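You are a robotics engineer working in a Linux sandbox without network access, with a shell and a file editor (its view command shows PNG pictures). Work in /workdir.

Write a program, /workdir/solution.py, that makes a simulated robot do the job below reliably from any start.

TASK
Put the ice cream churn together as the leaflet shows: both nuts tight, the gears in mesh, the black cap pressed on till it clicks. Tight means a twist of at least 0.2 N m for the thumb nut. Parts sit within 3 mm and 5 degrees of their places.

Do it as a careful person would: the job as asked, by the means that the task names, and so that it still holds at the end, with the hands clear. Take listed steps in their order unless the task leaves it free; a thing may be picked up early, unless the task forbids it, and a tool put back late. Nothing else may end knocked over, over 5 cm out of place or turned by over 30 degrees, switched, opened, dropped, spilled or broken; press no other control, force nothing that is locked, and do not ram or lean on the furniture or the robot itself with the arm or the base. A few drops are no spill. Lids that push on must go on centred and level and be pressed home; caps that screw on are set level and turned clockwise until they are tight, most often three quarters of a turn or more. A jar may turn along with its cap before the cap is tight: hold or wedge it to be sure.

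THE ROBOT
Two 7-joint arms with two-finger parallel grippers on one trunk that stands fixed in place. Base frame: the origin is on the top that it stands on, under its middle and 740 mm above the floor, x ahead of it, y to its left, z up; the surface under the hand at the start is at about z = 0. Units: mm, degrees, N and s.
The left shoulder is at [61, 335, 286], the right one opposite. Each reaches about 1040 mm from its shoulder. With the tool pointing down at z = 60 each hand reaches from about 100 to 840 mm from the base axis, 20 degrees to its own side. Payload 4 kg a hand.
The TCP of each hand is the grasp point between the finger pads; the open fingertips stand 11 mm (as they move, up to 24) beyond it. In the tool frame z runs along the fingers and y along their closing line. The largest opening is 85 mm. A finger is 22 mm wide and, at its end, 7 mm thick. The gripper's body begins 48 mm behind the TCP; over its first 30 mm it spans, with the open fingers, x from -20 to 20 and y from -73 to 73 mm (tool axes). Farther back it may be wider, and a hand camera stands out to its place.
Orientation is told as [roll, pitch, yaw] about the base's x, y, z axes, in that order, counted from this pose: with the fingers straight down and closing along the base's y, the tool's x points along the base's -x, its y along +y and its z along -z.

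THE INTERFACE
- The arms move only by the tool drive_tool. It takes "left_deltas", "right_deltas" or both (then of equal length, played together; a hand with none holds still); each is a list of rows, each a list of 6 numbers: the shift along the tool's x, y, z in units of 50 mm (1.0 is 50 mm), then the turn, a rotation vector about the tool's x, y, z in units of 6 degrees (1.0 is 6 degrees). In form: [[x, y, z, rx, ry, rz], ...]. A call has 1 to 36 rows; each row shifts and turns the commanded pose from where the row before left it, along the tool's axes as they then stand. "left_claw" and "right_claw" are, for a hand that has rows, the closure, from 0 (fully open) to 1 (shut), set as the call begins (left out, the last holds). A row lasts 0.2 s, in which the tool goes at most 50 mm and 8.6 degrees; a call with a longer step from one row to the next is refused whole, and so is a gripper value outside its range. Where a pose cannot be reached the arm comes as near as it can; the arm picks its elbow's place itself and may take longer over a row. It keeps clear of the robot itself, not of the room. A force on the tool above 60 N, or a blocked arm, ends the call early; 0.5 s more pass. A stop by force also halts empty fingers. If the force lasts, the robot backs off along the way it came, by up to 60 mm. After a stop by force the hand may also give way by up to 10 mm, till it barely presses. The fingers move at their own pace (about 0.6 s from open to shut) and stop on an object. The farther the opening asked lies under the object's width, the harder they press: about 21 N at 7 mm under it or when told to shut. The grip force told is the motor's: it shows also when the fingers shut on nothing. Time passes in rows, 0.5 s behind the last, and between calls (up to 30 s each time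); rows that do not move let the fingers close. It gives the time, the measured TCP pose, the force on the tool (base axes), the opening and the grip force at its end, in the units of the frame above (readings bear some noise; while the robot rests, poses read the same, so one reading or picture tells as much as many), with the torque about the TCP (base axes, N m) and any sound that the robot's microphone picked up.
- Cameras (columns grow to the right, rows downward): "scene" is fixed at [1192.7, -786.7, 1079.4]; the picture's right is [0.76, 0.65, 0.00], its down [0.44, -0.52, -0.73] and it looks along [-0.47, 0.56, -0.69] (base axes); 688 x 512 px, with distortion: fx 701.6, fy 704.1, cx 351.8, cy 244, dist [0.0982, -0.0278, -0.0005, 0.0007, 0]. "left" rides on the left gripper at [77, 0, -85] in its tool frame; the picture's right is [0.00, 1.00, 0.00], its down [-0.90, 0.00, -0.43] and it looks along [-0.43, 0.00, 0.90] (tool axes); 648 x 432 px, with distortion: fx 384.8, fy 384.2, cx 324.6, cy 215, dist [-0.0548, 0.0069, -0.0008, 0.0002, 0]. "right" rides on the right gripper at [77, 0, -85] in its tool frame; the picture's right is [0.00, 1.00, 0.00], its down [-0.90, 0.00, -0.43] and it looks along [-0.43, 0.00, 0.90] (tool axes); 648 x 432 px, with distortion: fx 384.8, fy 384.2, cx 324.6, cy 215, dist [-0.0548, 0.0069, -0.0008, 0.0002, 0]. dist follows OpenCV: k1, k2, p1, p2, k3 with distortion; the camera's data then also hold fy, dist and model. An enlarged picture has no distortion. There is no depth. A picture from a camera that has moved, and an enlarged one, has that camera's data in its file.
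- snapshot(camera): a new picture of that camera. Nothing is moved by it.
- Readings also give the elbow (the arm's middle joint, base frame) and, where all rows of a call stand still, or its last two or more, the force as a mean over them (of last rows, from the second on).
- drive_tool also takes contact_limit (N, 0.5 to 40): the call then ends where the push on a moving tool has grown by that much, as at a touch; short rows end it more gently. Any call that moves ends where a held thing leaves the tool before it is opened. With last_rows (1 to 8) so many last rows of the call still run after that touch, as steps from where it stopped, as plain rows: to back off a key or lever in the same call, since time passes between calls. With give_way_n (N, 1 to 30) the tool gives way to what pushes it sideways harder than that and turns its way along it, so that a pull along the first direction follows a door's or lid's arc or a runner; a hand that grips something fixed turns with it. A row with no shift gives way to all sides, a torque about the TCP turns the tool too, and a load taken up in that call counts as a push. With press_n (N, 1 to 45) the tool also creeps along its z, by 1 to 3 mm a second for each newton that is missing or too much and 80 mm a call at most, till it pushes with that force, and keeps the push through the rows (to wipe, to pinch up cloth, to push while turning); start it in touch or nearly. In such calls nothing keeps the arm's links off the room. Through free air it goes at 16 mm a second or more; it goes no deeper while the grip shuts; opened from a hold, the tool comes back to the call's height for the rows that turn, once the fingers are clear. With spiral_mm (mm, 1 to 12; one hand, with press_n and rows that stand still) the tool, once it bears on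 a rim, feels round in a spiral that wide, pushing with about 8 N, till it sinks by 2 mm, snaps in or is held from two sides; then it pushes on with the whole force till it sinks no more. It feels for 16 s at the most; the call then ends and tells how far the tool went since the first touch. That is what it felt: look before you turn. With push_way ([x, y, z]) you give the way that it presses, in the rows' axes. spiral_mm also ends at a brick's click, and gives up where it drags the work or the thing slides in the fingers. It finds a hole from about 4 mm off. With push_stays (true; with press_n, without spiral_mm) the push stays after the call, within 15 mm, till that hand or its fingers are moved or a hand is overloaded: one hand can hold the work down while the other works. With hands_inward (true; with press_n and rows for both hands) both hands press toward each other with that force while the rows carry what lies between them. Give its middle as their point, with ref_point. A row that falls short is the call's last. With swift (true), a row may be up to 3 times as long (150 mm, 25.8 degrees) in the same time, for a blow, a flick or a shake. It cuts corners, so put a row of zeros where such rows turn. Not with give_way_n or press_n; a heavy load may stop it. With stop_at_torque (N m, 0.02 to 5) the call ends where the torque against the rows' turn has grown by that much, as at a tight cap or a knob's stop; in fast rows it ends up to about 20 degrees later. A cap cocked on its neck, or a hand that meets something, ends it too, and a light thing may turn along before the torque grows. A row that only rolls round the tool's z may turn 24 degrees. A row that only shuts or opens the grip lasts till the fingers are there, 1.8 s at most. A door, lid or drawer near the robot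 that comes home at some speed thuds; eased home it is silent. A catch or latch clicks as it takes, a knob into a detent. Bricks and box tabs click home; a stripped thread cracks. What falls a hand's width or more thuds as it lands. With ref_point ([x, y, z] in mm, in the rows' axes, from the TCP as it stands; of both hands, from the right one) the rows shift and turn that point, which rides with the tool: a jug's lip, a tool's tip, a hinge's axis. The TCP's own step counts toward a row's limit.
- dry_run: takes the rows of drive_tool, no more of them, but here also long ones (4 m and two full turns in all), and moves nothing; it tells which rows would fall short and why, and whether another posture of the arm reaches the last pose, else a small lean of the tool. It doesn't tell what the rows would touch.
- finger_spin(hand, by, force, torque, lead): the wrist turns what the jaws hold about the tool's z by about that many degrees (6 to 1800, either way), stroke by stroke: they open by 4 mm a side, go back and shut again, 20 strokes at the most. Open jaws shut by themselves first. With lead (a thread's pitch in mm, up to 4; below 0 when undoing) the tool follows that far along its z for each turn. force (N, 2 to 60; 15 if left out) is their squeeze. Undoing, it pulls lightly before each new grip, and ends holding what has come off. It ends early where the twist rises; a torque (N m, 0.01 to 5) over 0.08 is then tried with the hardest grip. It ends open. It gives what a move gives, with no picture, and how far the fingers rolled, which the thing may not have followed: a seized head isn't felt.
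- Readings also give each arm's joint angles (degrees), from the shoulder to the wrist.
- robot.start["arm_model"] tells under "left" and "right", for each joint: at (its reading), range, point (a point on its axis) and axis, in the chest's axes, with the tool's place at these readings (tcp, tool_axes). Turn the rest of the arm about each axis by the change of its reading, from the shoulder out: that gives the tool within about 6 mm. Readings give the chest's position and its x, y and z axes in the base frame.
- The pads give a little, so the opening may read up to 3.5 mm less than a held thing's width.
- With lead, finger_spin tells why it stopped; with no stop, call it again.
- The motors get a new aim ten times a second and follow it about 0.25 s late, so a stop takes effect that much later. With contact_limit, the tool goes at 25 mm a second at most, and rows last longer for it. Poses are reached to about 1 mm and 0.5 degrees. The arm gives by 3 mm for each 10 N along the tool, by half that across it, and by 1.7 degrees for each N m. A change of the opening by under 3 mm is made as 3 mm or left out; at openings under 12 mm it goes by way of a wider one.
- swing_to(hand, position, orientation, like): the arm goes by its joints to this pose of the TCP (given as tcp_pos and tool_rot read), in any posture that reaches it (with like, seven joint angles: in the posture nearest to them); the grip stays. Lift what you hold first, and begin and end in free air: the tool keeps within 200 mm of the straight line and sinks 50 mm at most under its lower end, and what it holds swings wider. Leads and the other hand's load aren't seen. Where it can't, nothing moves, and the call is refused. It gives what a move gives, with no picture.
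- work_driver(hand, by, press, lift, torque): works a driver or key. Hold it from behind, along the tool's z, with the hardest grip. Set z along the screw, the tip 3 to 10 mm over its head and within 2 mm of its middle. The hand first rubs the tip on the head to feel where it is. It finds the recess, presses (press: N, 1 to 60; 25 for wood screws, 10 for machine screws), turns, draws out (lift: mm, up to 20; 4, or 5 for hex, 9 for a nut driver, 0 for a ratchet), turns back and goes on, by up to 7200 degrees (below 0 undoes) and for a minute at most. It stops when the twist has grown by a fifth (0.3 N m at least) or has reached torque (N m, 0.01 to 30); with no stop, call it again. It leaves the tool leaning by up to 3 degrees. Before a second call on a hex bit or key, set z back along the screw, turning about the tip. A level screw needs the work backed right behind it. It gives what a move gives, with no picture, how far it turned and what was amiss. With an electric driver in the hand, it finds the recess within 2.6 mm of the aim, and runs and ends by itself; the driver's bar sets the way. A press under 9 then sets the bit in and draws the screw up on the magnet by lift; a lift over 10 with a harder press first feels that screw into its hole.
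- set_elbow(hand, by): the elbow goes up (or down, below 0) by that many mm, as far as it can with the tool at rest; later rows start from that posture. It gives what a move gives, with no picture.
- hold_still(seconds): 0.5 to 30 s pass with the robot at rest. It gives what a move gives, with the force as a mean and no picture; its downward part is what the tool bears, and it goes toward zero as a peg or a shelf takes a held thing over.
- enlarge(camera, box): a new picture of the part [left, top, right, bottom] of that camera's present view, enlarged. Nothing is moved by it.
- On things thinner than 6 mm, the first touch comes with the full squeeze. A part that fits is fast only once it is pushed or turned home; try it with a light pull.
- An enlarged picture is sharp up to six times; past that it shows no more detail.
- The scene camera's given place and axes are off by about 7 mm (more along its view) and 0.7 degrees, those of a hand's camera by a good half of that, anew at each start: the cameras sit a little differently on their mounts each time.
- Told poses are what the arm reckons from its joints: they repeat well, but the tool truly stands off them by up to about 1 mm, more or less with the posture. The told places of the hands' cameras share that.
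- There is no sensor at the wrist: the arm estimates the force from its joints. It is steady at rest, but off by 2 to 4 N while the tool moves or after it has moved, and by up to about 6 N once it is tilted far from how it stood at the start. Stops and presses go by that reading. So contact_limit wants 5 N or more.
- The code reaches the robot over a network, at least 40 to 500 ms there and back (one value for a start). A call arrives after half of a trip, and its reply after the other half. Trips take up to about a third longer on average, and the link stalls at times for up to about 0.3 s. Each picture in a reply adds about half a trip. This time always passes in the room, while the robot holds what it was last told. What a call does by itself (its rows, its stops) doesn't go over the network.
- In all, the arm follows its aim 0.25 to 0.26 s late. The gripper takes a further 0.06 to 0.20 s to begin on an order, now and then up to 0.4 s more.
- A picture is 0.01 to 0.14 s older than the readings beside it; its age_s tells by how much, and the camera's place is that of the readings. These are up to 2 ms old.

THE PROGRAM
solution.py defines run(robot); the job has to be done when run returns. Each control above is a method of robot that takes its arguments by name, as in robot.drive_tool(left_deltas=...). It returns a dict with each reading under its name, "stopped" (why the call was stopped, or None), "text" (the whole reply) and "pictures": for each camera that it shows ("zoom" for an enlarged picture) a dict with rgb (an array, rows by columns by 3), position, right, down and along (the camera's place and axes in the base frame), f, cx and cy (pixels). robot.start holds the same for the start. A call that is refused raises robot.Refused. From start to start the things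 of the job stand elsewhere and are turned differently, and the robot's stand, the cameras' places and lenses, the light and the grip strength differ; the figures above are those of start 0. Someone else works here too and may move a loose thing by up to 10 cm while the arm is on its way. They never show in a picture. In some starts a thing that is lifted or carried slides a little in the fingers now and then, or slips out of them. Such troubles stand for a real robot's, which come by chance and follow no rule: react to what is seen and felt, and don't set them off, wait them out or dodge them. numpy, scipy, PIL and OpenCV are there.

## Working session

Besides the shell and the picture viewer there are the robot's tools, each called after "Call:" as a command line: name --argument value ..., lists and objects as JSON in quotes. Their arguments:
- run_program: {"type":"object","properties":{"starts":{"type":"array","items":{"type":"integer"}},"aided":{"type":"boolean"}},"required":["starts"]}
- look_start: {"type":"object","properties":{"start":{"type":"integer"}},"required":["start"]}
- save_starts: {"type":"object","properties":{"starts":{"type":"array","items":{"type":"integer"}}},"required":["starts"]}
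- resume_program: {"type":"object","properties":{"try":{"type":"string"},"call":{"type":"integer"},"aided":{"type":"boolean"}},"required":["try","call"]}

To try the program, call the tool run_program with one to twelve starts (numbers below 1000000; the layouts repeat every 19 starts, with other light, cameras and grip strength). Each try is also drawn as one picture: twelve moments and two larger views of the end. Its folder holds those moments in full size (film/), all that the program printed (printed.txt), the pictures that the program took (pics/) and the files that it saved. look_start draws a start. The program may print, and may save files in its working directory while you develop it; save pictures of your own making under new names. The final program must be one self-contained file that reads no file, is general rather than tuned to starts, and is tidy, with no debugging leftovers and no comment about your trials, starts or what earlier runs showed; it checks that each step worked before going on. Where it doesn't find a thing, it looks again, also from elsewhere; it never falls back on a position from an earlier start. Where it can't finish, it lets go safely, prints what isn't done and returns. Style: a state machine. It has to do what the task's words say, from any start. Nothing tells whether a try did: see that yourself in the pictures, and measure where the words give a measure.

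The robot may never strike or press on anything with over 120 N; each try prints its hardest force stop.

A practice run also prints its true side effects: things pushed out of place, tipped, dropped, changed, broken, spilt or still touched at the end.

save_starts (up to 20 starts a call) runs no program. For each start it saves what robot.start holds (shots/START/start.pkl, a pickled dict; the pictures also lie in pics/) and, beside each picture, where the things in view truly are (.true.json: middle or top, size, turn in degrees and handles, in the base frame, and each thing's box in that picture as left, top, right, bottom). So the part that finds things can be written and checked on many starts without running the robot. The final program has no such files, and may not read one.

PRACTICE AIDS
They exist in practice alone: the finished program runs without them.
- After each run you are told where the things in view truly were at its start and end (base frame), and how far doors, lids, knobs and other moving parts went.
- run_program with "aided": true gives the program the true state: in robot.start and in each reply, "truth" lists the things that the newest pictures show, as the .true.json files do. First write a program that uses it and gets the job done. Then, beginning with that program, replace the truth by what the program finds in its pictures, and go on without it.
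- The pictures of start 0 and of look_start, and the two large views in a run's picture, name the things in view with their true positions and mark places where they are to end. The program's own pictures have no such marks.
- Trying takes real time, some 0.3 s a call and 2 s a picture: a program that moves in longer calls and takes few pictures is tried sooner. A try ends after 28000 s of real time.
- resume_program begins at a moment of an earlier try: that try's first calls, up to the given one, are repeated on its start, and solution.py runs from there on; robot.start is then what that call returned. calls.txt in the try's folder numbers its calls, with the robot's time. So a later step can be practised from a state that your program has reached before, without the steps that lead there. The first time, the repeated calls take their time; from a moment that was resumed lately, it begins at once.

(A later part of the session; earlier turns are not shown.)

```bash
cd /workdir/dev; cat src/g_job.py
```

```text
# ---------------------------------------------------------------- the job

LOOKOUT = 380.0
STAND_OFF = 45.0
NUT_TORQUE = 0.3
FIND_ORDER = [BLOCK, BRIDGE, CANISTER, PADDLE, LID, CRANK, NUT, GEAR, CAP]


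def levelled(frame):
    return pose(frame[:3, 3], turn_onto(frame[:3, 2], Z) @ frame[:3, :3])


def raised(frame, height):
    return shifted(frame, (0, 0, height))


class Job:
    """The state machine: each state is a method that returns the next state, or None at the end."""

    def __init__(self, robot):
        self.robot = robot
        self.hands = [Hand(robot, side) for side in ("left", "right")]
        self.hand = self.hands[0]  # the one at work; the other waits at the side
        self.pail, self.board, self.leaflet = Thing(PAIL), Thing(BOARD), Thing(LEAFLET)
        self.parts = [Thing(kind) for kind in LEAFLET_ORDER]
        self.plan = None
        self.last_seen = None  # where a lost part was
        self.setbacks = self.regrasps = 0  # since a part last went home

    def run(self):
        state = self.get_ready
        while state:
            try:
                state = state()
            except (Trouble, self.robot.Refused) as trouble:
                print(f"{state.__name__}: {trouble}")
                self.setbacks += 1
                state = self.recover if self.setbacks <= 8 else self.give_up if state != self.give_up else None
        undone = [part.kind.name for part in self.parts if not part.home]
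        print("Not done: " + ", ".join(undone) if undone else "The churn is put together.")

    # ---- what is known

    def known(self, *but):
        things = [self.pail, self.board, self.leaflet, *self.parts]
        return [thing for thing in things if thing.frame is not None and thing not in (*but, self.hand.load)]

    def room(self, *but):
        return Room(self.known(*but), self.board.frame)

    def part(self, kind):
        return next(part for part in self.parts if part.kind is kind)

    def staged(self, views, *but):
        """Tells the views what may stand in their way, other than the given things."""
        things = [(thing.shape, thing.frame) for thing in self.known(self.board, *but)]
        for view in views:
            load = [(self.hand.load.shape, view.tool @ self.hand.hold)] if self.hand.load else []
            view.blockers = [view.fingers, *load, *things]
        return views

    def lose(self, thing):
        self.last_seen, thing.frame, thing.home = thing.middle(), None, False

    def seats(self, kind):
        """The poses in which a part of this kind would be home."""
        axis = levelled(self.pail.frame)
        if kind is BLOCK:
            seats = [spun(axis, yaw) @ pose((62, 0, 0)) for yaw in range(45, 360, 90)]
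        elif kind is BRIDGE:
            seats = [axis]
        elif kind is NUT:
            seats = [axis @ upright((x, 0, 0), yaw) for x in (STUD_X, -STUD_X) for yaw in ROUND]
        elif kind is GEAR:
            paddle = self.part(PADDLE).frame
            seats = [upright(transform(paddle, (0, 0, PADDLE_LENGTH)), yaw_of(paddle) + yaw) for yaw in range(0, 360, 90)]
        elif kind in (CRANK, CAP):
            pin = transform(self.part(BRIDGE).frame, (0, PIN_Y, 10))
            gear = self.part(GEAR).frame
            line = np.degrees(np.arctan2(*(pin - gear[:3, 3])[1::-1]))
            in_mesh = line + 186 - wrap(yaw_of(gear) - line, 30) * 12 / 30
            seats = [upright(pin, in_mesh + yaw) for yaw in range(0, 360, 12)]
        elif kind is CANISTER:
            seats = [spun(axis, yaw) for yaw in ROUND]
        else:
            seats = [upright(self.part(CANISTER).frame[:3, 3], yaw) for yaw in ROUND]
        taken = [part.frame for part in self.parts if part.kind is kind and part.home]
        seats = [raised(seat, axis[2, 3] + kind.seat - seat[2, 3]) for seat in seats]
        return np.array([seat for seat in seats if all(gap(seat, other) > 20 for other in taken)])

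    def nearest_seat(self, kind, frame):
        return min(self.seats(kind), key=lambda seat: gap(seat, frame) + 0.3 * twist_between(seat, frame))

    # ---- moving about

    def go(self, tool, opening=None, *but):
        hand = self.hand
        path = self.room(*but).route(hand, tool, opening or 0)
        if path is None:
            raise Trouble(f"no clear way for the {hand.side} arm")
        hand.move(path, 30.0 if hand.load else 46.0, opening)
        hand.raise_elbow()

    def park(self):
        self.go(tool_at((400, self.hand.sign * 560, LOOKOUT), np.array([0, 0, 0, -self.hand.sign * 90])))

    def use(self, hand):
        if hand is not self.hand:
            self.park()
            self.hand = hand

    def calibrate(self):
        """Calibrates the working hand's camera if it isn't yet, over another background if need be."""
        hand = self.hand
        for attempt in range(4):
            if hand.calibrated:
                return
            if attempt:
                self.go(shifted(hand.tool, (0, -hand.sign * 70, 0)))
            hand.calibrated = hand.calibrate() > 0.6 - 0.1 * attempt

    def wide_view(self, coverage):
        hand, tool = coverage.best_view(self.hands, self.hand, self.board.frame, self.last_seen)
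        self.use(hand)
        self.go(tool, 0.0 if hand.calibrated else None)
        self.calibrate()
        if hand.width > 3:
            hand.set_opening(0)
        view = self.staged([hand.look()])[0]
        coverage.note(view)
        return view

    def close_views(self, place, radius, *but):
        """Two enlarged pictures of a place from different sides."""
        self.use(min(self.hands, key=lambda hand: np.linalg.norm(hand.shoulder - place) + 150 * (hand is not self.hand)))
        self.calibrate()
        views = []
        for _ in range(2):
            ways = [place - view.eye for view in views]
            for tool in itertools.islice(self.room(*but).viewpoints(self.hand, place, radius, ways), 5):
                if self.room().route(self.hand, tool, FULL_OPENING):
                    self.go(tool, FULL_OPENING)
                    views.append(self.hand.look(place, 2 * radius + 45))
                    break
        return self.staged(views, *but)

    # ---- finding

    def find_pail(self, views):
        self.staged(views, self.pail)
        sightings = [recognise(PAIL, seed, views, 45, PAIL.usual, (BOARD_TOP,)) for seed in seeds(PAIL, views, None, 2)]
        if sightings and likeliest(sightings).match > 0.4:
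            self.pail.frame = track(PAIL, levelled(likeliest(sightings).frame), views, (3, 3, 0.5), (0.1, 0.1, 2)).frame
            if self.board.frame is None:
                self.board.frame = find_board(self.pail.frame, self.staged(views))
            if abs(wrap(yaw_of(self.pail.frame) - yaw_of(self.board.frame))) > 90:
                self.pail.frame = spun(self.pail.frame, 180)

    def find_part(self, kind, views, tried):
        """Looks for one more part of a kind. Tells whether it found a missing part."""
        places = seeds(kind, self.staged(views), self.board.frame, 6)
        if kind is PADDLE:
            places.insert(0, transform(self.board.frame, (*PADDLE_HOLDER, 70)))
        if kind.shape.radius > SMALL:
            for lies_tried in (kind.usual, kind.unusual):
                for place in places[:3]:
                    sighting = recognise(kind, place, views, 0.25 * kind.shape.radius + 16, lies_tried)
                    if sighting.match > 0.46 and sighting.length > 3 * kind.shape.radius and self.adopt(sighting):
                        return True
            return False
        for place in [p for p in places[:3] if all(np.linalg.norm(p - old) > 15 for old in tried[kind.tint])][:2]:
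            tried[kind.tint].append(place)
            close = self.close_views(place, kind.shape.radius + 8)
            if close:
                alike = [other for other in FIND_ORDER if other.tint == kind.tint]
                sighting = likeliest(recognise(other, place, close, 0.3 * kind.shape.radius + 7, other.usual) for other in alike)
                if sighting.match < 0.38 and kind.unusual:
                    sighting = recognise(kind, place, close, 20, kind.unusual)
                if sighting.match > 0.38 and self.adopt(sighting):
                    return True
        return False

    def adopt(self, sighting):
        """Gives a sighting to a part whose place is unknown, unless it shows a known part again."""
        middle = transform(sighting.frame, sighting.kind.shape.middle)
        same = [part for part in self.parts if part.kind is sighting.kind]
        if any(part.frame is not None and np.linalg.norm(part.middle() - middle) < 14 for part in same):
            return False
        for part in same:
            if part.frame is None:
                part.frame = sighting.frame
                return True
        return False

    def check_neighbours(self):
        """Looks at the loose parts below the hand. Tells whether they all still lie where they did."""
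        view, in_place = self.hand.look(), True
        self.staged([view])
        view.balance(self.board.frame)
        for part in self.parts:
            near = part.frame is not None and np.linalg.norm((part.middle() - view.tool[:3, 3])[:2]) < 220
            if near and not part.home and part is not self.hand.load and is_gone(part, self.staged([view], part)[0]):
                print(f"The {part.kind.name} has been moved.")
                self.lose(part)
                in_place = False
        return in_place

    # ---- states: finding and planning

    def get_ready(self):
        for self.hand in self.hands[::-1]:
            self.hand.move([raised(self.hand.tool, max(LOOKOUT - self.hand.tool[2, 3], 1))])
        self.hand = self.hands[1]
        self.use(self.hands[0])
        return self.survey

    def survey(self):
        """Looks over the table from one place after another until every part is found."""
        coverage, views, tried = Coverage(), [], collections.defaultdict(list)
        first_time = self.leaflet.frame is None
        for count in range(1, 15):
            views.append(self.wide_view(coverage))
            if self.pail.frame is None or (first_time and count == 5):
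                self.find_pail(views)
            if self.pail.frame is None or count < (5 if first_time else 2):
                continue
            for view in self.staged(views):
                view.balance(self.board.frame)
            if self.leaflet.frame is None:
                self.last_seen = transform(self.board.frame, (0, 260, 0))
                views.append(self.wide_view(coverage))
                views[-1].balance(self.board.frame)
                self.leaflet.frame, self.last_seen = find_leaflet(self.board.frame, views), None
            for kind in FIND_ORDER:
                while any(part.kind is kind and part.frame is None for part in self.parts) and self.find_part(kind, views, tried):
                    pass
            due = [part for part in self.parts if not part.home][0]
            if all(part.frame is not None for part in self.parts) or (count >= 9 and due.frame is not None):
                self.last_seen = None
                return self.choose
        self.setbacks += 3
        raise Trouble("not every part could be found")

    def choose(self):
        """Plans the leaflet's next step: straight to the seat if a hand can, else by way of the board."""
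        waiting = [part for part in self.parts if not part.home]
        if not waiting:
            return self.finish
        due = [part for part in waiting if part.kind is waiting[0].kind and part.frame is not None]
        if not due or self.pail.frame is None:
            return self.survey
        self.plan, least = None, 12.0 + 4 * self.regrasps
        for seats in (self.seats(due[0].kind), None):
            for hand, part in itertools.product(sorted(self.hands, key=lambda hand: hand is not self.hand), due):
                change = 1.5 * (hand is not self.hand)
                found = self.room(part).plan(hand, part, seats, least - change)
                if found:
                    least, self.plan = found[0] + change, found[1]
            if self.plan:
                return self.approach
            least = np.inf
            if self.regrasps > 6:
                break
        self.lose(due[0])
        raise Trouble(f"no hand can take the {due[0].kind.name}")

    # ---- states: taking a part

    def approach(self):
        plan, part = self.plan, self.plan.thing
        self.use(plan.hand)
        self.calibrate()
        hand, before = self.hand, backed(part.frame @ plan.grip, STAND_OFF)
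        path = self.room().route(hand, before, plan.opening)
        if path is None:
            raise Trouble(f"no clear way to the {part.kind.name}")
        hand.move(path[:-1], 46.0, plan.opening)
        hand.raise_elbow()
        if not self.check_neighbours():
            return self.survey
        hand.move([before], 30.0)
        view = hand.look(part.middle(), 2 * part.shape.radius + 30)
        sighting = track(part.kind, part.frame, self.staged([view], part), (2, 2, 0.5), (1, 1, 2), 8)
        if sighting.match < 0.35:
            self.lose(part)
            raise Trouble(f"the {part.kind.name} isn't where it was")
        moved, part.frame = gap(part.frame, sighting.frame), sighting.frame
        return self.choose if moved > 6 else self.grasp

    def grasp(self):
        plan, hand, part = self.plan, self.hand, self.plan.thing
        tool = part.frame @ plan.grip
        if hand.feel_to(tool, via=backed(tool, STAND_OFF - 15)) and gap(hand.tool, tool) > 2.5:
            self.lose(part)
            raise Trouble(f"the fingers met something on the way to the {part.kind.name}")
        hand.set_opening(0)
        if not max(plan.width - 5, 0.6) < hand.width < plan.width + 3:
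            hand.set_opening(plan.opening)
            self.lose(part)
            raise Trouble(f"the fingers didn't close on the {part.kind.name} as they should")
        hand.load, hand.hold = part, inverse(plan.grip) if gap(hand.tool, tool) < 0.5 else inverse(hand.tool) @ part.frame
        hand.move([raised(hand.tool, 35)], 12.0)
        return self.carry

    def measure_hold(self):
        hand = self.hand
        kind = hand.load.kind
        view = hand.look(transform(hand.tool @ hand.hold, kind.shape.middle), 2 * kind.shape.radius + 24)
        sighting = track_held(kind, hand.hold, view)
        if sighting.match > 0.3:
            hand.hold = inverse(view.tool) @ sighting.frame
        return sighting.match > 0.3

    def carry(self):
        plan, hand, kind = self.plan, self.hand, self.plan.thing.kind
        self.measure_hold()
        rise = kind.entry - kind.seat + 15 if plan.final else 40
        self.go(raised(plan.goal, rise) @ inverse(hand.hold))
        return self.align if plan.final else self.set_down

    def set_down(self):
        """Sets the part down on the board, to take it anew."""
        plan, hand, part = self.plan, self.hand, self.plan.thing
        self.measure_hold()
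        tool = plan.goal @ inverse(hand.hold)
        hand.feel_to(raised(tool, -3), via=raised(tool, 15))
        self.release()
        self.regrasps += 1
        close = self.close_views(part.middle(), part.shape.radius + 10, part)
        sighting = recognise(part.kind, part.middle(), close, 14, part.kind.usual)
        part.frame = sighting.frame
        if sighting.match < 0.38:
            self.lose(part)
        return self.choose

    def release(self):
        """Lets go of the part and draws the hand back."""
        hand, part = self.hand, self.hand.load
        part.frame, hand.load = hand.tool @ hand.hold, None
        hand.set_opening(min(hand.width + 10, FULL_OPENING))
        hand.move([backed(hand.tool, 32)], 15.0)

    # ---- states: putting a part in

    def guides(self, kind):
        """What to measure before a part goes in: each thing, the point and span to look at, and how far off it may be."""
        pail = self.pail, (0, 0, 100), 230, (3, 3, 1), (0.1, 0.1, 1.5)
        canister = self.part(CANISTER), (0, 0, 115), 130, (2, 2, 1), (0.2, 0.2, 0.1)
        leaning = self.part(PADDLE), (0, 0, PADDLE_LENGTH - 15), 70, (3, 3, 0.5), (2, 2, 5)
        paddle = self.part(PADDLE), (0, 0, PADDLE_LENGTH - 8), 40, (1.5, 1.5, 0.5), (0.2, 0.2, 8)
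        bridge = self.part(BRIDGE), (0, 15, 10), 200, (2, 2, 1), (0.2, 0.2, 1.5)
        gear = self.part(GEAR), (0, 0, 10), 50, (1.5, 1.5, 0.7), (0.5, 0.5, 5)
        return {CANISTER: [pail], BLOCK: [pail], PADDLE: [canister], LID: [canister, leaning], BRIDGE: [pail, paddle],
                NUT: [pail], GEAR: [paddle], CRANK: [bridge, gear], CAP: [bridge]}[kind]

    def align(self):
        """Measures the held part and what takes it with one camera, from beside and from straight above."""
        plan, hand, kind = self.plan, self.hand, self.plan.thing.kind
        above, guides = hand.tool, self.guides(kind)
        views = [[] for _ in guides]
        for tool in (self.room().aside(hand, above, min(kind.shape.radius + 15, 60)), above):
            hand.move([tool], 20.0)
            for (thing, point, span, _, _), seen in zip(guides, views):
                seen.append(hand.look(transform(thing.frame, point), span))
        if not self.measure_hold():
            raise Trouble(f"the {kind.name} can't be made out in the fingers")
        for (thing, _, _, shift, swivel), seen in zip(guides, views):
            sighting = track(thing.kind, thing.frame, self.staged(seen, thing), shift, swivel, 6)
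            if sighting.match < 0.3:
                raise Trouble(f"the {thing.kind.name} isn't where it was")
            thing.frame = sighting.frame
        plan.goal = self.nearest_seat(kind, plan.goal)
        return self.insert

    def height_left(self):
        return (self.hand.tool @ self.hand.hold)[2, 3] - self.plan.goal[2, 3]

    def insert(self):
        plan, hand, kind = self.plan, self.hand, self.plan.thing.kind
        seated = plan.goal @ inverse(hand.hold)
        entry = raised(seated, kind.entry - kind.seat)
        if kind in (LID, BRIDGE):
            top = transform(self.part(PADDLE).frame, (0, 0, PADDLE_LENGTH))
            entry = shifted(seated, top - plan.goal[:3, 3])
        hand.move([raised(entry, 6)], 8.0)
        if kind in (LID, BRIDGE) and hand.feel_to(raised(entry, -7)):
            hand.press(-Z, 5.0, 3.0)
        hand.feel_to(raised(seated, -2), via=raised(seated, max(self.height_left() - 6, 0)) if kind in (LID, BRIDGE) else None)
        if self.height_left() > 2.0 and kind is not NUT:
            hand.press(-Z, kind.push, 3.0)
        if kind is NUT:
            return self.tighten
        if kind in (LID, CAP):
            hand.press(-Z, kind.push)
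        if self.height_left() > 2.5:
            raise Trouble(f"the {kind.name} stays {self.height_left():.1f} mm above its seat")
        self.release()
        return self.verify

    def tighten(self):
        hand, part = self.hand, self.hand.load
        for _ in range(3):
            reply = hand.call("finger_spin", hand=hand.side, by=1800, force=15, torque=NUT_TORQUE, lead=1.0)
            log(reply["text"])
            if reply["stopped"] or "twist" in reply["text"]:
                break
        self.release()
        return self.verify

    def verify(self):
        """Looks at the part just put in."""
        part = self.plan.thing
        self.hand.set_opening(FULL_OPENING) if self.room().hand_gap(self.hand, self.hand.tool, FULL_OPENING) > 5 else None
        view = self.hand.look(part.middle(), 2 * part.shape.radius + 30)
        sighting = track(part.kind, part.frame, self.staged([view], part), (2, 2, 1), (2, 2, 3), 4)
        part.frame = sighting.frame
        if sighting.match < 0.3 or gap(part.frame, self.plan.goal) > 3:
            raise Trouble(f"the {part.kind.name} isn't home")
        part.home, self.setbacks, self.regrasps = True, 0, 0
        return self.choose

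    # ---- states: endings and setbacks

    def recover(self):
        hand = self.hand
        if hand.load and hand.width < 0.6:
            hand.load.frame = hand.tool @ hand.hold
            self.lose(hand.load)
            hand.load = None
        hand.move([raised(hand.tool, 30)], 10.0)
        if hand.load:
            return self.carry
        return self.choose

    def finish(self):
        self.park()

    def give_up(self):
        return None


def run(robot):
    Job(robot).run()
```

```bash
cd /workdir/dev; cat harness.py trace.py lib.py lv.py p1.py r1.py mont.py; cat dev.json ../dev.json; ls /workdir /workdir/runs
```

```text
# ================================================================ DEV ONLY
import os, pickle, time, json
np.set_printoptions(suppress=True, precision=2, linewidth=200)
LOGF = open('log.txt', 'w', buffering=1)
class Spy:
    def __init__(s, robot):
        s.r = robot; s.start = robot.start; s.Refused = robot.Refused; s.n = 0; s.t = robot.start['time_s']; s.t0 = time.time(); s.truth = robot.start.get('truth')
    def __getattr__(s, name):
        f = getattr(s.r, name)
        def g(**k):
            try: r = f(**k)
            except s.r.Refused as e:
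                s.n += 1; log('REFUSED', name, e); raise
            s.n += 1
            s.t = r.get('time_s', s.t)
            if 'truth' in r: s.truth = r['truth']
            if name not in ('snapshot', 'enlarge'):
                side = k.get('hand') or ('left' if 'left_deltas' in k else 'right')
                o = {a: (len(b) if a.endswith('deltas') else (round(b, 2) if isinstance(b, float) else b)) for a, b in k.items()}
                skip = ('left_', 'right_', 'chest', 'time_s', 'text', 'pictures', 'truth', 'stopped')
                ex = {a: b for a, b in r.items() if not a.startswith(skip) and 'joints allow' not in a}
                log('   ', name, o, *[r.get(side + '_' + q) for q in ('tcp_pos', 'tool_rot', 'wrist_force', 'width')], 'j', (r.get(side + '_joint angles') or [])[5:], r['stopped'] or '', ex or '')
            return r
        return g
SPY = None
def log(*a):
    print(f'[{SPY.n} {SPY.t:.0f}s r{time.time() - SPY.t0:.0f} c{time.process_time():.0f}]' if SPY else '', *a, file=LOGF)
def ps(f):
    if f is None: return 'None'
    return '(%.1f %.1f %.1f yaw %.1f tilt %.1f)' % (*f[:3, 3], yaw_of(f), tilt_of(f))
NAMES = {'steel canister': CANISTER, 'freezer block': BLOCK, 'churn paddle': PADDLE, 'white canister lid': LID, 'red bridge': BRIDGE, 'small gear': GEAR,
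         'crank gear': CRANK, 'thumb nut': NUT, 'pin cap': CAP, 'churn pail': PAIL, 'ice cream churn leaflet': LEAFLET}
def truth_things(truth):
    out = []
    for t in truth:
        k = NAMES.get(t['name'])
        if k is None: continue
        R = turn(Z, t['yaw']) @ turn(X, t['tilt'])
        f = pose(np.array(t['centre']) - R @ k.shape.middle, R)
        if k is LEAFLET: f = upright((*t['centre'][:2], 0), t['yaw'])
        out.append(Thing(k, f))
        if k is PAIL: out.append(Thing(BOARD, f))
    return out
def overlay(name, view, items, scale=1):
    im = cv2.resize(view.rgb[:, :, ::-1], None, fx=scale, fy=scale, interpolation=cv2.INTER_CUBIC)
    im = (255 * (im / 255.) ** 0.8).astype(np.uint8)
    for sh, fr in items:
        if fr is None: continue
        idx = view.edges(sh, fr)
        if len(idx[0]) == 0: continue
        for q in view.trace(sh, fr, *idx)[1]:
            cv2.circle(im, (int((q[0] + .5) * scale * 16 - 8), int((q[1] + .5) * scale * 16 - 8)), 14, (255, 0, 255), -1, cv2.LINE_AA, 4)
    if name: cv2.imwrite(name + '.jpg', im)
    return im


# ---- DEV: tracing, overlays, checkpoints
DEV = json.load(open('/workdir/dev/dev.json'))
os.makedirs('ov', exist_ok=True)
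OVN = [0]
def save_ov(tag, views, sighting):
    ims = []
    for v in views[:3]:
        im = overlay(None, v, [(sighting.kind.shape, sighting.frame)])
        ims.append(cv2.resize(im, (648, 432), interpolation=cv2.INTER_AREA))
    OVN[0] += 1
    name = '%03d_%d_%s_%s' % (OVN[0], SPY.n, tag, sighting.kind.name.replace(' ', ''))
    if ims: cv2.imwrite('ov_' + name + '.jpg', np.hstack(ims), [cv2.IMWRITE_JPEG_QUALITY, 85])
    return name
def diff(a, b):
    return 'd=%s r=%s' % (b[:3, 3] - a[:3, 3], turn_vector(b[:3, :3] @ a[:3, :3].T))
_track, _recognise, _track_held, _is_gone = track, recognise, track_held, is_gone
QUIET = [False]
def track(kind, frame, views, *a, **k):
    s = _track(kind, frame, views, *a, **k)
    if not QUIET[0]: log('TRACK', save_ov('track', views, s), 'match %.2f len %.0f' % (s.match, s.length), ps(s.frame), diff(frame, s.frame))
    return s
def is_gone(thing, view):
    QUIET[0] = True; r = _is_gone(thing, view); QUIET[0] = False
    if r: log('GONE', save_ov('gone', [view], Sighting(thing.kind, thing.frame, [view])))
    return r
def recognise(kind, place, views, *a, **k):
    s = _recognise(kind, place, views, *a, **k)
    log('RECOG', save_ov('recog', views, s) if len(views) <= 2 and s.match > .3 else kind.name, place, 'match %.2f len %.0f merit %.0f' % (s.match, s.length, s.merit), ps(s.frame))
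    return s
def track_held(kind, hold, view):
    s = _track_held(kind, hold, view); h = inverse(view.tool) @ s.frame
    log('HELD', save_ov('held', [view], s), 'match %.2f len %.0f' % (s.match, s.length), 'tool axes', diff(hold, h), 'hold', h[:3, 3])
    return s
CK = {}
def snapshot_state(job, name):
    idx = lambda t: None if t is None else job.parts.index(t)
    p = job.plan
    return dict(state=name, n=SPY.n, things=[(t.frame, t.home) for t in [job.pail, job.board, job.leaflet] + job.parts], hand=job.hands.index(job.hand),
        hands=[dict(correction=h.correction, calibrated=h.calibrated, width=h.width, tool=h.tool, hold=h.hold, load=idx(h.load)) for h in job.hands],
        plan=p and dict(vars(p), hand=job.hands.index(p.hand), thing=idx(p.thing)), last_seen=job.last_seen)
def restore_state(job, c):
    for t, (f, home) in zip([job.pail, job.board, job.leaflet] + job.parts, c['things']): t.frame, t.home = f, home
    job.hand = job.hands[c['hand']]; job.last_seen = c['last_seen']
    for h, d in zip(job.hands, c['hands']):
        vars(h).update(d); h.load = None if d['load'] is None else job.parts[d['load']]
    if c['plan']:
        job.plan = Plan.__new__(Plan); vars(job.plan).update(c['plan'], hand=job.hands[c['plan']['hand']], thing=job.parts[c['plan']['thing']])
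STATES = [n for n in 'get_ready survey choose approach grasp carry set_down align insert tighten press_cap mesh verify recover inspect finish give_up put_back'.split() if hasattr(Job, n)]
def wrap_state(name):
    f = getattr(Job, name)
    def g(self):
        if name == 'get_ready' and DEV.get('resume'):
            C = pickle.load(open(DEV['resume'] + '/ckpt.pkl', 'rb')); c = C[DEV['call']]
            restore_state(self, c); SPY.n = c['n']; log('RESUMED', c['state'])
            return getattr(self, DEV.get('state') or c['state'])
        CK[SPY.n] = snapshot_state(self, name); pickle.dump(CK, open('ckpt.pkl', 'wb'))
        p = self.plan
        log('STATE', name, *(['plan', p.hand.side, p.thing.kind.name, 'final' if p.final else 'REST', 'from', ps(p.thing.frame), 'lean %.0f' % angle_between((p.thing.frame @ p.grip)[:3, 2], -Z), 'grip', p.grip[:3, 3], 'goal', ps(p.goal)] if name == 'approach' else [p.thing.kind.name] if p else []))
        if name == 'choose' and sum(t.home for t in self.parts) >= DEV.get('stop_after', 99): return None
        if self.setbacks > DEV.get('max_setbacks', 99) or SPY.t > DEV.get('max_time', 1e9): log('DEV STOP'); return None
        try: return f(self)
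        except (Trouble, self.robot.Refused) as e:
            log('TROUBLE', name, e); raise
        except Exception:
            import traceback; log('CRASH', traceback.format_exc()); print('CRASH', traceback.format_exc()[-400:]); return None
    g.__name__ = name; setattr(Job, name, g)
for _n in STATES: wrap_state(_n)
def run(robot):
    global SPY
    if DEV.get('resume') and 'arm_model' not in robot.start:
        robot.start['arm_model'] = pickle.load(open('/workdir/shots/0/start.pkl', 'rb'))['arm_model']
    SPY = Spy(robot)
    Job(SPY).run()
    log('END')
import glob,sys,os,json,pickle,time
for _f in sorted(glob.glob('/workdir/dev/src/*.py')): exec(compile(open(_f).read(),_f,'exec'))
exec(open('/workdir/dev/harness.py').read().replace("open('log.txt', 'w', buffering=1)","sys.stdout"))
from mont import mont
def pic(d,n):
    calls=[l.split() for l in open(d+'/calls.txt')]; shots=[int(c[0]) for c in calls if c[-1] in ('enlarge','snapshot')]
    fs=sorted((f for f in glob.glob(f'{d}/pics/*.png') if not os.path.basename(f).startswith('000_')),key=lambda f:int(os.path.basename(f).split('_')[0]))
    f=fs[shots.index(n)]; p=json.load(open(f[:-4]+'.json')); p['rgb']=cv2.imread(f)[:,:,::-1].copy(); return p
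def dataset(d):
    D=pickle.load(open(d+'/data.pkl','rb')); out=[]
    for tag,side,n,tool,w in D['views']:
        v=View(pic(d,n),D['cal'][side],w); v.tag=tag; v.side=side; out.append(v)
    return D,out
class FakeRobot:
    Refused=KeyError
    def __init__(s,n): s.start=pickle.load(open(f'/workdir/shots/{n%19}/start.pkl','rb'))
def load_job(run,call):
    d='/workdir/runs/'+run.replace(':','_start'); C=pickle.load(open(d+'/ckpt.pkl','rb'))
    c=C[max(k for k in C if k<=call)]; job=Job(FakeRobot(int(run.split(':')[1])))
    src=open('/workdir/dev/trace.py').read(); i=src.index('def restore_state'); j=src.index('STATES ='); exec(src[i:j],globals())
    restore_state(job,c)
    for h in job.hands:
        h.told=h.tool; h.roll=float(h.posture(h.tool)[2]); h.width=c['hands'][job.hands.index(h)].get('width',85.)
    print('loaded',c['n'],c['state']); return job
import sys,re
d=sys.argv[1]; a=int(sys.argv[2]) if len(sys.argv)>2 else 0; b=int(sys.argv[3]) if len(sys.argv)>3 else 10**9
mode=sys.argv[4] if len(sys.argv)>4 else ''
import glob
d=glob.glob('/workdir/runs/'+d.replace(':','_start'))[0]
for l in open(d+'/log.txt'):
    m=re.match(r'\[(\d+) (\d+)s r(\d+) c(\d+)\]\s*(.*)',l)
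    if not m:
        if a<=n<=b: print(l.rstrip()[:200])
        continue
    n=int(m[1]); t=m[5]
    if not a<=n<=b: continue
    call=re.match(r'(drive_tool|set_elbow|finger_spin|hold_still|swing_to)',t)
    special=call and re.search(r'stopped|heard|contact|press|finger_spin|reach',t)
    if 'a' not in mode and ((call and not special) or t.startswith('RECOG') and 'r' not in mode): continue
    if t.startswith('STATE') and not t.startswith(('STATE approach','STATE survey')) and 'a' not in mode: continue
    t=re.sub(r"'(left|right)_deltas': ",'n',t); t=re.sub(r"'(left|right)_claw': ",'claw ',t); t=t.replace('drive_tool ','').replace("'",'').replace('; the commanded pose is now the measured one','').replace('freezer block','block').replace('freezerblock','block')
    t=re.sub(r' j \[.*?\]','',t) if 'j' not in mode else t
    t=re.sub(r'push_way: \[.*?\]','',t); t=re.sub(r'\s+',' ',t).replace(', ',' ').replace('[ ','[').replace(' ]',']')
    print(f'{n} {m[2]}s'+(f' r{m[3]} c{m[4]}' if 't' in mode else ''),t[:int(330)])
from lib import *
class FakeRobot:
    def __init__(s,n): s.start=pickle.load(open(f'/workdir/shots/{n}/start.pkl','rb'))
def seats(kind,P,k=0):
    if kind is BLOCK: return np.array([spun(P,45+90*k)@pose((62,0,12))])
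    if kind is BRIDGE: return np.array([P@pose((0,0,150))])
    xy={NUT:(88*(1-2*k),0),CRANK:(0,42.3),CAP:(0,42.3)}.get(kind,(0,0))
    return np.array([P@upright((*xy,kind.seat),y) for y in range(0,360,{GEAR:90,CRANK:12}.get(kind,15))])
for s in map(int,sys.argv[1:]):
    R=FakeRobot(s); hands=[Hand(R,x) for x in ('left','right')]
    th=truth_things(json.load(open(f'/workdir/shots/{s}/pics/000_scene.true.json'))['things'])
    P=[t for t in th if t.kind is PAIL][0].frame; cnt={}
    for kind in LEAFLET_ORDER:
        c=[t for t in th if t.kind is kind and not t.home]
        if not c: continue
        t=c[0]; k=cnt[kind]=cnt.get(kind,-1)+1; S=seats(kind,P,k); out=[]
        room=Room([u for u in th if u is not t],P)
        for h in hands:
            t0=time.time(); r=room.plan(h,t,S)
            out.append(f'{h.side} '+('None' if r is None else '%.1f op%.0f lean%.0f'%(r[0],r[1].opening,angle_between((t.frame@r[1].grip)[:3,2],-Z)))+' %.1fs'%(time.time()-t0))
        if all('None' in o for o in out):
            for h in hands:
                t0=time.time(); r=room.plan(h,t)
                out.append(f'REST {h.side} '+('None' if r is None else '%.1f lean%.0f->%.0f goal %s'%(r[0],angle_between((t.frame@r[1].grip)[:3,2],-Z),angle_between((r[1].goal@r[1].grip)[:3,2],-Z),ps(r[1].goal)))+' %.1fs'%(time.time()-t0))
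        print(s,kind.name,'t%.0f'%tilt_of(t.frame),' | '.join(out),flush=True)
        t.frame=S[0]; t.home=True
from lib import *
job=load_job('008:4',215); job.choose(); p=job.plan; h=p.hand
goal=backed(p.thing.frame@p.grip,45); print(h.side,h.roll,h.posture(goal),attitude(h.tool),attitude(goal))
room=job.room(); print(room.route(h,goal,85) is None, room.free_gap(h,goal,85), room.free_gap(h,h.tool,85))
for z in range(60,400,30): t=goal.copy(); t[2,3]=z; print(z,room.free_gap(h,t,85),h.posture(t)[:3])
import sys,cv2,numpy as np,os
def mont(files,out='/tmp/a.png',cols=3,w=648,gamma=1.0):
    ims=[]
    for f in files:
        a=cv2.imread(f) if isinstance(f,str) else f
        if a is None: continue
        a=cv2.resize(a,(w,int(a.shape[0]*w/a.shape[1])),interpolation=cv2.INTER_AREA if w<a.shape[1] else cv2.INTER_CUBIC)
        if gamma!=1: a=(255*(a/255.)**gamma).astype(np.uint8)
        if isinstance(f,str): cv2.putText(a,os.path.basename(f)[:-4],(4,14),0,0.5,(0,255,255),1)
        ims.append(a)
    h=max(a.shape[0] for a in ims)
    ims=[cv2.copyMakeBorder(a,0,h-a.shape[0],0,0,0) for a in ims]
    while len(ims)%cols: ims.append(ims[0]*0)
    cv2.imwrite(out,np.vstack([np.hstack(ims[i:i+cols]) for i in range(0,len(ims),cols)]))
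if __name__=='__main__':
    mont(sys.argv[3:],cols=int(sys.argv[1]),w=int(sys.argv[2]),gamma=float(os.environ.get('G',1)),out=os.environ.get('O','/tmp/a.png'))
{"max_setbacks":2,"max_time":1200}
/workdir:
dev
pics
runs
shots
solution.py
start0

/workdir/runs:
002_start4
003_start4
004_start0
004_start14
004_start16
004_start6
005_start4
006_start0
006_start13
006_start14
007_start0
007_start1
007_start13
007_start14
007_start15
007_start16
007_start2
007_start3
007_start5
007_start7
007_start8
007_start9
008_start11
008_start17
008_start4
008_start7cat: ../dev.json: No such file or directory
```

View /workdir/start0/pics/000_scene.png

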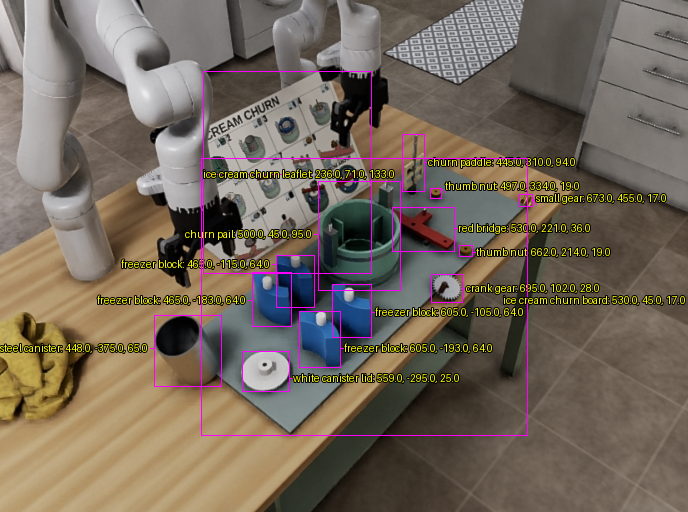

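```bash
cd /workdir/dev; python3 lv.py 008:4 0 400 t | cut -c1-260
```

```text
3 7s r9 c1 STATE survey
12 16s r33 c4 TRACK 002_12_track_pail match 0.63 len 2096 (549.7 -55.0 11.2 yaw 90.1 tilt 0.0) d=[-0.12 0.28 0.12] r=[-0.02 -0.02 0.02]
29 47s r103 c9 TRACK 003_29_track_pail match 0.62 len 5912 (550.0 -54.9 11.2 yaw 90.0 tilt 0.0) d=[-0.16 0.06 0.11] r=[-0.01 -0.04 0.01]
53 134s r299 c53 STATE approach plan right canister final from (498.6 -451.1 10.9 yaw 2.2 tilt 0.3) lean 0 grip [-37.21 -13.54 118.41] goal (550.0 -54.9 23.2 yaw 30.0 tilt 0.0)
58 146s r318 c54 TRACK 009_58_track_canister match 0.72 len 573 (498.9 -450.2 10.2 yaw 2.1 tilt 0.1) d=[0.37 0.89 -0.69] r=[0.31 -0.1 -0.05]
59 150s r323 c54 {n13 contact_limit: 6.0} [462.0 -465.1 128.4] [-0.1 -0.3 112.1] [-0.2 -1.0 0.7] 26.9 
62 153s r334 c54 HELD 010_62_held_canister match 0.80 len 385 tool axes d=[-0.49 0.1 -0.14] r=[-0.32 0.21 -2.04] hold [-0.49 -39.5 118.27]
68 164s r363 c54 HELD 011_68_held_canister match 0.78 len 375 tool axes d=[0.33 0.39 -0.05] r=[-0.14 0.11 -0.15] hold [-0.16 -39.11 118.22]
68 164s r364 c55 TRACK 012_68_track_pail match 0.74 len 2044 (550.0 -54.4 10.7 yaw 89.9 tilt 0.1) d=[0. 0.55 -0.41] r=[0.03 0.09 -0.1]
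70 174s r381 c55 {n24 contact_limit: 6.0} [524.2 -84.6 139.4] [-0.3 -0.3 137.8] [-0.8 -0.1 -3.4] 4.3 
74 178s r392 c56 TRACK 013_74_track_canister match 0.85 len 538 (550.4 -54.6 20.8 yaw 29.9 tilt 0.1) d=[0.44 -0.22 0.08] r=[-0.1 0.06 0.01]
74 178s r428 c86 STATE approach plan right block final from (441.4 -307.6 12.0 yaw 99.9 tilt 0.6) lean 1 grip [-2.5 0. 111.92] goal (506.2 -10.5 22.7 yaw 134.9 tilt 0.0)
78 214s r478 c86 TRACK 014_78_track_block match 0.61 len 338 (441.4 -307.8 12.4 yaw 100.3 tilt 0.6) d=[0.03 -0.25 0.39] r=[0.08 0.24 0.41]
79 218s r484 c86 {n13 contact_limit: 6.0} [441.0 -312.5 123.7] [-0.2 -0.9 100.7] [-0.4 -1.3 0.6] 39.1 
82 222s r495 c87 HELD 015_82_held_block match 0.55 len 300 tool axes d=[0.08 0.01 -0.51] r=[-0.12 0.07 0.17] hold [-2.42 0.01 111.4]
88 232s r523 c87 HELD 016_88_held_block match 0.57 len 312 tool axes d=[0.12 0.01 0.26] r=[-0.01 0.42 0.27] hold [-2.3 0.02 111.66]
88 232s r524 c88 TRACK 017_88_track_pail match 0.76 len 2381 (550.0 -54.5 10.8 yaw 89.9 tilt 0.0) d=[0.07 -0.13 0.03] r=[-0.02 -0.02 0.01]
90 242s r542 c88 {n26 contact_limit: 6.0} [508.1 -13.3 134.2] [-0.2 -0.5 135.1] [-1.7 -0.8 -0.5] 18.0 
93 245s r552 c88 TRACK 018_93_track_block match 0.64 len 167 (504.6 -9.1 21.3 yaw 134.6 tilt 1.3) d=[-1.7 1.5 0.56] r=[0.61 1.2 -0.32]
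93 245s r568 c104 STATE approach plan right block final from (654.2 -209.8 12.4 yaw -90.0 tilt 0.3) lean 0 grip [-2.5 0. 111.92] goal (593.8 -98.4 22.8 yaw -45.1 tilt 0.0)
98 269s r605 c105 TRACK 019_98_track_block match 0.64 len 313 (654.9 -209.4 11.5 yaw -89.9 tilt 0.2) d=[0.65 0.43 -0.94] r=[-0.23 -0.01 0.13]
99 273s r610 c105 {n13 contact_limit: 6.0} [655.4 -208.5 122.7] [0.2 -0.2 90.3] [-1.4 -0.2 1.3] 39.1 
102 276s r621 c105 HELD 020_102_held_block match 0.65 len 276 tool axes d=[-0.33 -0.08 0.58] r=[0.05 0.46 0.45] hold [2.17 -0.08 112.5]
108 286s r649 c105 HELD 021_108_held_block match 0.67 len 287 tool axes d=[0.18 -0.08 0.24] r=[-0.09 0.12 -0.09] hold [2.35 -0.16 112.74]
108 286s r649 c106 TRACK 022_108_track_pail match 0.67 len 1663 (550.0 -54.5 11.0 yaw 89.8 tilt 0.1) d=[-0.04 0.04 0.2] r=[-0.05 0.01 -0.15]
110 295s r667 c106 {n26 contact_limit: 6.0} [592.6 -98.2 134.9] [-0.1 -0.4 135.2] [-2.2 -0.6 -1.7] 18.0 
113 298s r677 c106 TRACK 023_113_track_block match 0.64 len 128 (593.5 -98.5 21.0 yaw -45.0 tilt 0.7) d=[-0.15 -0. 0.02] r=[-0.15 0.66 0.26]
113 298s r685 c115 STATE approach plan right block final from (654.4 -286.7 12.5 yaw 89.6 tilt 0.3) lean 0 grip [-2.5 0. 111.92] goal (506.0 -98.1 23.0 yaw -135.2 tilt 0.0)
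117 313s r712 c115 TRACK 024_117_track_block match 0.61 len 337 (655.3 -286.8 12.6 yaw 90.0 tilt 0.6) d=[0.85 -0.11 0.05] r=[0.29 -0.09 0.45]
118 317s r716 c115 {n13 contact_limit: 6.0} [655.4 -291.1 124.7] [-0.1 -0.5 89.6] [-1.0 -1.0 0.3] 39.1 
121 321s r724 c116 HELD 025_121_held_block match 0.52 len 280 tool axes d=[-0.26 0.41 -0.02] r=[-0.32 -0.26 -0.17] hold [-2.76 0.41 111.9]
127 333s r744 c116 HELD 026_127_held_block match 0.52 len 279 tool axes d=[0.23 0.07 0.05] r=[-0.08 0.29 -0.09] hold [-2.53 0.48 111.95]
127 333s r746 c117 TRACK 027_127_track_pail match 0.77 len 2222 (549.8 -54.6 10.7 yaw 90.0 tilt 0.1) d=[-0.23 -0.18 -0.29] r=[0.03 0.01 0.25]
129 342s r757 c117 {n26 contact_limit: 6.0} [507.0 -97.1 135.0] [-0.3 0.0 -135.2] [-2.7 0.1 2.4] 18.0 
132 346s r763 c117 TRACK 028_132_track_block match 0.66 len 178 (503.7 -99.3 22.1 yaw -135.1 tilt 1.4) d=[-2.22 -0.77 1.36] r=[-1.02 0.98 -0.15]
132 346s r766 c121 STATE approach plan right block final from (515.6 -209.2 13.1 yaw 89.9 tilt 0.4) lean 0 grip [-2.5 0. 111.92] goal (593.6 -10.8 22.7 yaw 45.0 tilt 0.0)
136 356s r777 c121 TRACK 029_136_track_block match 0.58 len 285 (516.1 -209.2 12.8 yaw 89.2 tilt 0.6) d=[0.57 0.03 -0.31] r=[-0.21 -0.26 -0.7]
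137 359s r780 c121 {n12 contact_limit: 6.0} [514.6 -211.9 124.4] [0.4 0.1 -90.6] [-2.2 -0.2 1.2] 39.1 
140 363s r786 c121 HELD 030_140_held_block match 0.64 len 275 tool axes d=[-0.25 -0.45 1.21] r=[0.14 0.14 0.17] hold [2.25 -0.45 113.12]
146 373s r802 c121 HELD 031_146_held_block match 0.61 len 259 tool axes d=[0.31 -0.45 -0.04] r=[0.33 0.33 -0.74] hold [2.57 -0.91 113.09]
146 373s r803 c122 TRACK 032_146_track_pail match 0.66 len 1978 (549.4 -54.8 10.7 yaw 89.7 tilt 0.2) d=[-0.36 -0.13 0.06] r=[-0.06 0.11 -0.37]
148 382s r816 c122 {n26 contact_limit: 6.0} [592.1 -14.0 135.1] [0.9 -0.2 -135.6] [-0.8 2.0 -1.4] 18.0 
151 385s r821 c123 TRACK 033_151_track_block match 0.55 len 128 (591.7 -13.6 20.9 yaw 43.5 tilt 1.5) d=[-1.77 -2.45 0.13] r=[-0.86 1.22 -1.11]
151 385s r821 c123 TROUBLE verify the block isnt home
152 388s r835 c134 STATE approach plan right block final from (591.7 -13.6 20.9 yaw 43.5 tilt 1.5) lean 1 grip [-2.5 0. 111.92] goal (593.5 -11.2 22.7 yaw 44.7 tilt 0.0)
156 403s r854 c135 TRACK 034_156_track_block match 0.50 len 132 (591.3 -12.9 20.9 yaw 42.8 tilt 1.6) d=[-0.45 0.71 0.06] r=[0.48 0.31 -0.72]
157 407s r860 c135 {n13 contact_limit: 6.0} [592.8 -13.7 133.3] [-0.7 -1.3 -137.0] [-2.0 -0.7 -0.9] 25.2 
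160 410s r872 c135 HELD 035_160_held_block match 0.58 len 246 tool axes d=[-1.07 0.02 -0.34] r=[-0.15 -0.45 -2.3] hold [1.43 0.02 111.58]
166 418s r896 c135 HELD 036_166_held_block match 0.59 len 250 tool axes d=[2.88 1.1 0.4] r=[-0.58 2.02 -0.07] hold [4.31 1.13 111.98]
166 418s r896 c136 TRACK 037_166_track_pail match 0.68 len 1461 (549.5 -54.7 11.0 yaw 89.9 tilt 0.3) d=[0.09 0.11 0.24] r=[0.03 0.14 0.22]
168 427s r913 c136 {n26 contact_limit: 6.0} [592.8 -13.5 134.1] [-0.7 -1.4 -137.6] [-1.7 -1.1 -1.0] 18.0 
171 430s r923 c136 TRACK 038_171_track_block match 0.60 len 126 (593.9 -10.9 21.9 yaw 44.6 tilt 0.5) d=[0.43 0.01 0.88] r=[0.32 0.43 -0.26]
171 430s r924 c137 STATE approach plan right paddle final from (494.4 209.9 12.7 yaw 90.0 tilt 0.1) lean 15 grip [-3.99 0. 169.9] goal (550.4 -54.6 28.0 yaw 60.0 tilt 0.0)
175 437s r939 c138 TRACK 039_175_track_paddle match 0.70 len 311 (495.5 210.2 12.7 yaw 90.0 tilt 0.2) d=[1.1 0.39 -0.01] r=[0.09 -0.08 -0.05]
176 441s r945 c138 {n13 contact_limit: 6.0} [494.8 205.7 183.1] [0.2 15.1 -89.7] [-0.8 -0.2 -0.6] 28.3 
179 445s r958 c138 HELD 040_179_held_paddle match 0.59 len 120 tool axes d=[-0.93 -0.66 -0.18] r=[0.12 -0.56 1.1] hold [-41.04 -0.66 164.97]
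185 455s r990 c138 HELD 041_185_held_paddle match 0.52 len 107 tool axes d=[-0.29 0.02 0.01] r=[-0.1 -0.02 0.29] hold [-41.33 -0.63 164.98]
185 455s r991 c139 TRACK 042_185_track_canister match 0.85 len 859 (549.8 -54.9 20.9 yaw 29.9 tilt 0.2) d=[-0.58 -0.3 0.08] r=[-0.04 0.12 0.]
187 464s r1013 c139 {n26 contact_limit: 6.0} [548.5 -59.8 197.3] [0.6 15.9 -118.5] [-2.6 -0.4 1.0] 5.5 
191 469s r1027 c139 TRACK 043_191_track_paddle match 0.69 len 301 (550.8 -55.2 26.1 yaw 61.6 tilt 0.2) d=[0.99 -0.33 0.15] r=[-0.2 0.03 1.59]
191 469s r1029 c141 STATE approach plan right lid final from (658.8 -450.1 11.3 yaw -0.2 tilt 1.4) lean 1 grip [0. 0. 37.03] goal (549.8 -54.9 131.0 yaw 45.0 tilt 0.0)
195 477s r1046 c141 TRACK 044_195_track_lid match 0.81 len 385 (659.0 -449.4 10.9 yaw -1.7 tilt 0.1) d=[0.13 0.71 -0.4] r=[1.07 1.02 -1.43]
196 482s r1052 c141 {n13 contact_limit: 6.0} [659.0 -449.9 48.4] [-0.1 -0.1 -151.6] [-1.1 -0.7 -0.8] 48.0 
199 485s r1063 c142 HELD 045_199_held_lid match 0.83 len 312 tool axes d=[0.05 -0.04 0.41] r=[-0.03 0.07 1.41] hold [0.05 -0.04 37.44]
207 496s r1099 c142 HELD 046_207_held_lid match 0.82 len 308 tool axes d=[0.04 -0.02 -0.05] r=[0.01 -0.03 -0.04] hold [0.09 -0.06 37.4]
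207 496s r1099 c143 TRACK 047_207_track_canister match 0.76 len 315 (550.2 -54.7 20.9 yaw 29.9 tilt 0.1) d=[0.33 0.15 -0.02] r=[0.08 -0.05 0.]
207 496s r1100 c143 TRACK 048_207_track_paddle match 0.55 len 14 (551.8 -55.4 26.2 yaw 61.5 tilt 0.6) d=[0.95 -0.19 0.01] r=[-0.2 -0.53 -0.12]
209 502s r1112 c143 {n6 contact_limit: 6.0} [550.4 -54.8 221.0] [0.1 -0.2 -103.8] [-1.7 -1.0 -0.5] 24.5 
210 506s r1123 c143 {n14 contact_limit: 6.0} [550.5 -55.4 166.4] [0.1 -0.2 -103.8] [-2.3 0.4 0.4] 24.5 
211 508s r1132 c143 {n5 press_n: 15.0 } [550.9 -55.2 166.3] [0.2 -0.1 -103.9] [-6.2 -1.9 14.5] 24.0 
215 513s r1146 c143 TRACK 049_215_track_lid match 0.80 len 364 (551.3 -54.7 128.8 yaw 44.7 tilt 0.2) d=[0.34 0.46 -0.14] r=[-0.02 0.32 -0.05]
215 513s r1147 c144 STATE approach plan right bridge final from (579.7 100.4 20.6 yaw 0.1 tilt 0.4) lean 0 grip [2.5 21. 15.47] goal (549.5 -54.7 161.0 yaw 89.9 tilt 0.0)
215 513s r1147 c144 TROUBLE approach no clear way to the bridge
216 517s r1153 c145 STATE approach plan right bridge final from (579.7 100.4 20.6 yaw 0.1 tilt 0.4) lean 0 grip [2.5 21. 15.47] goal (549.5 -54.7 161.0 yaw 89.9 tilt 0.0)
216 517s r1153 c145 TROUBLE approach no clear way to the bridge
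217 520s r1158 c146 STATE approach plan right bridge final from (579.7 100.4 20.6 yaw 0.1 tilt 0.4) lean 0 grip [2.5 21. 15.47] goal (549.5 -54.7 161.0 yaw 89.9 tilt 0.0)
217 520s r1158 c146 TROUBLE approach no clear way to the bridge
217 520s r1158 c146 DEV STOP
217 520s r1158 c146 END
```

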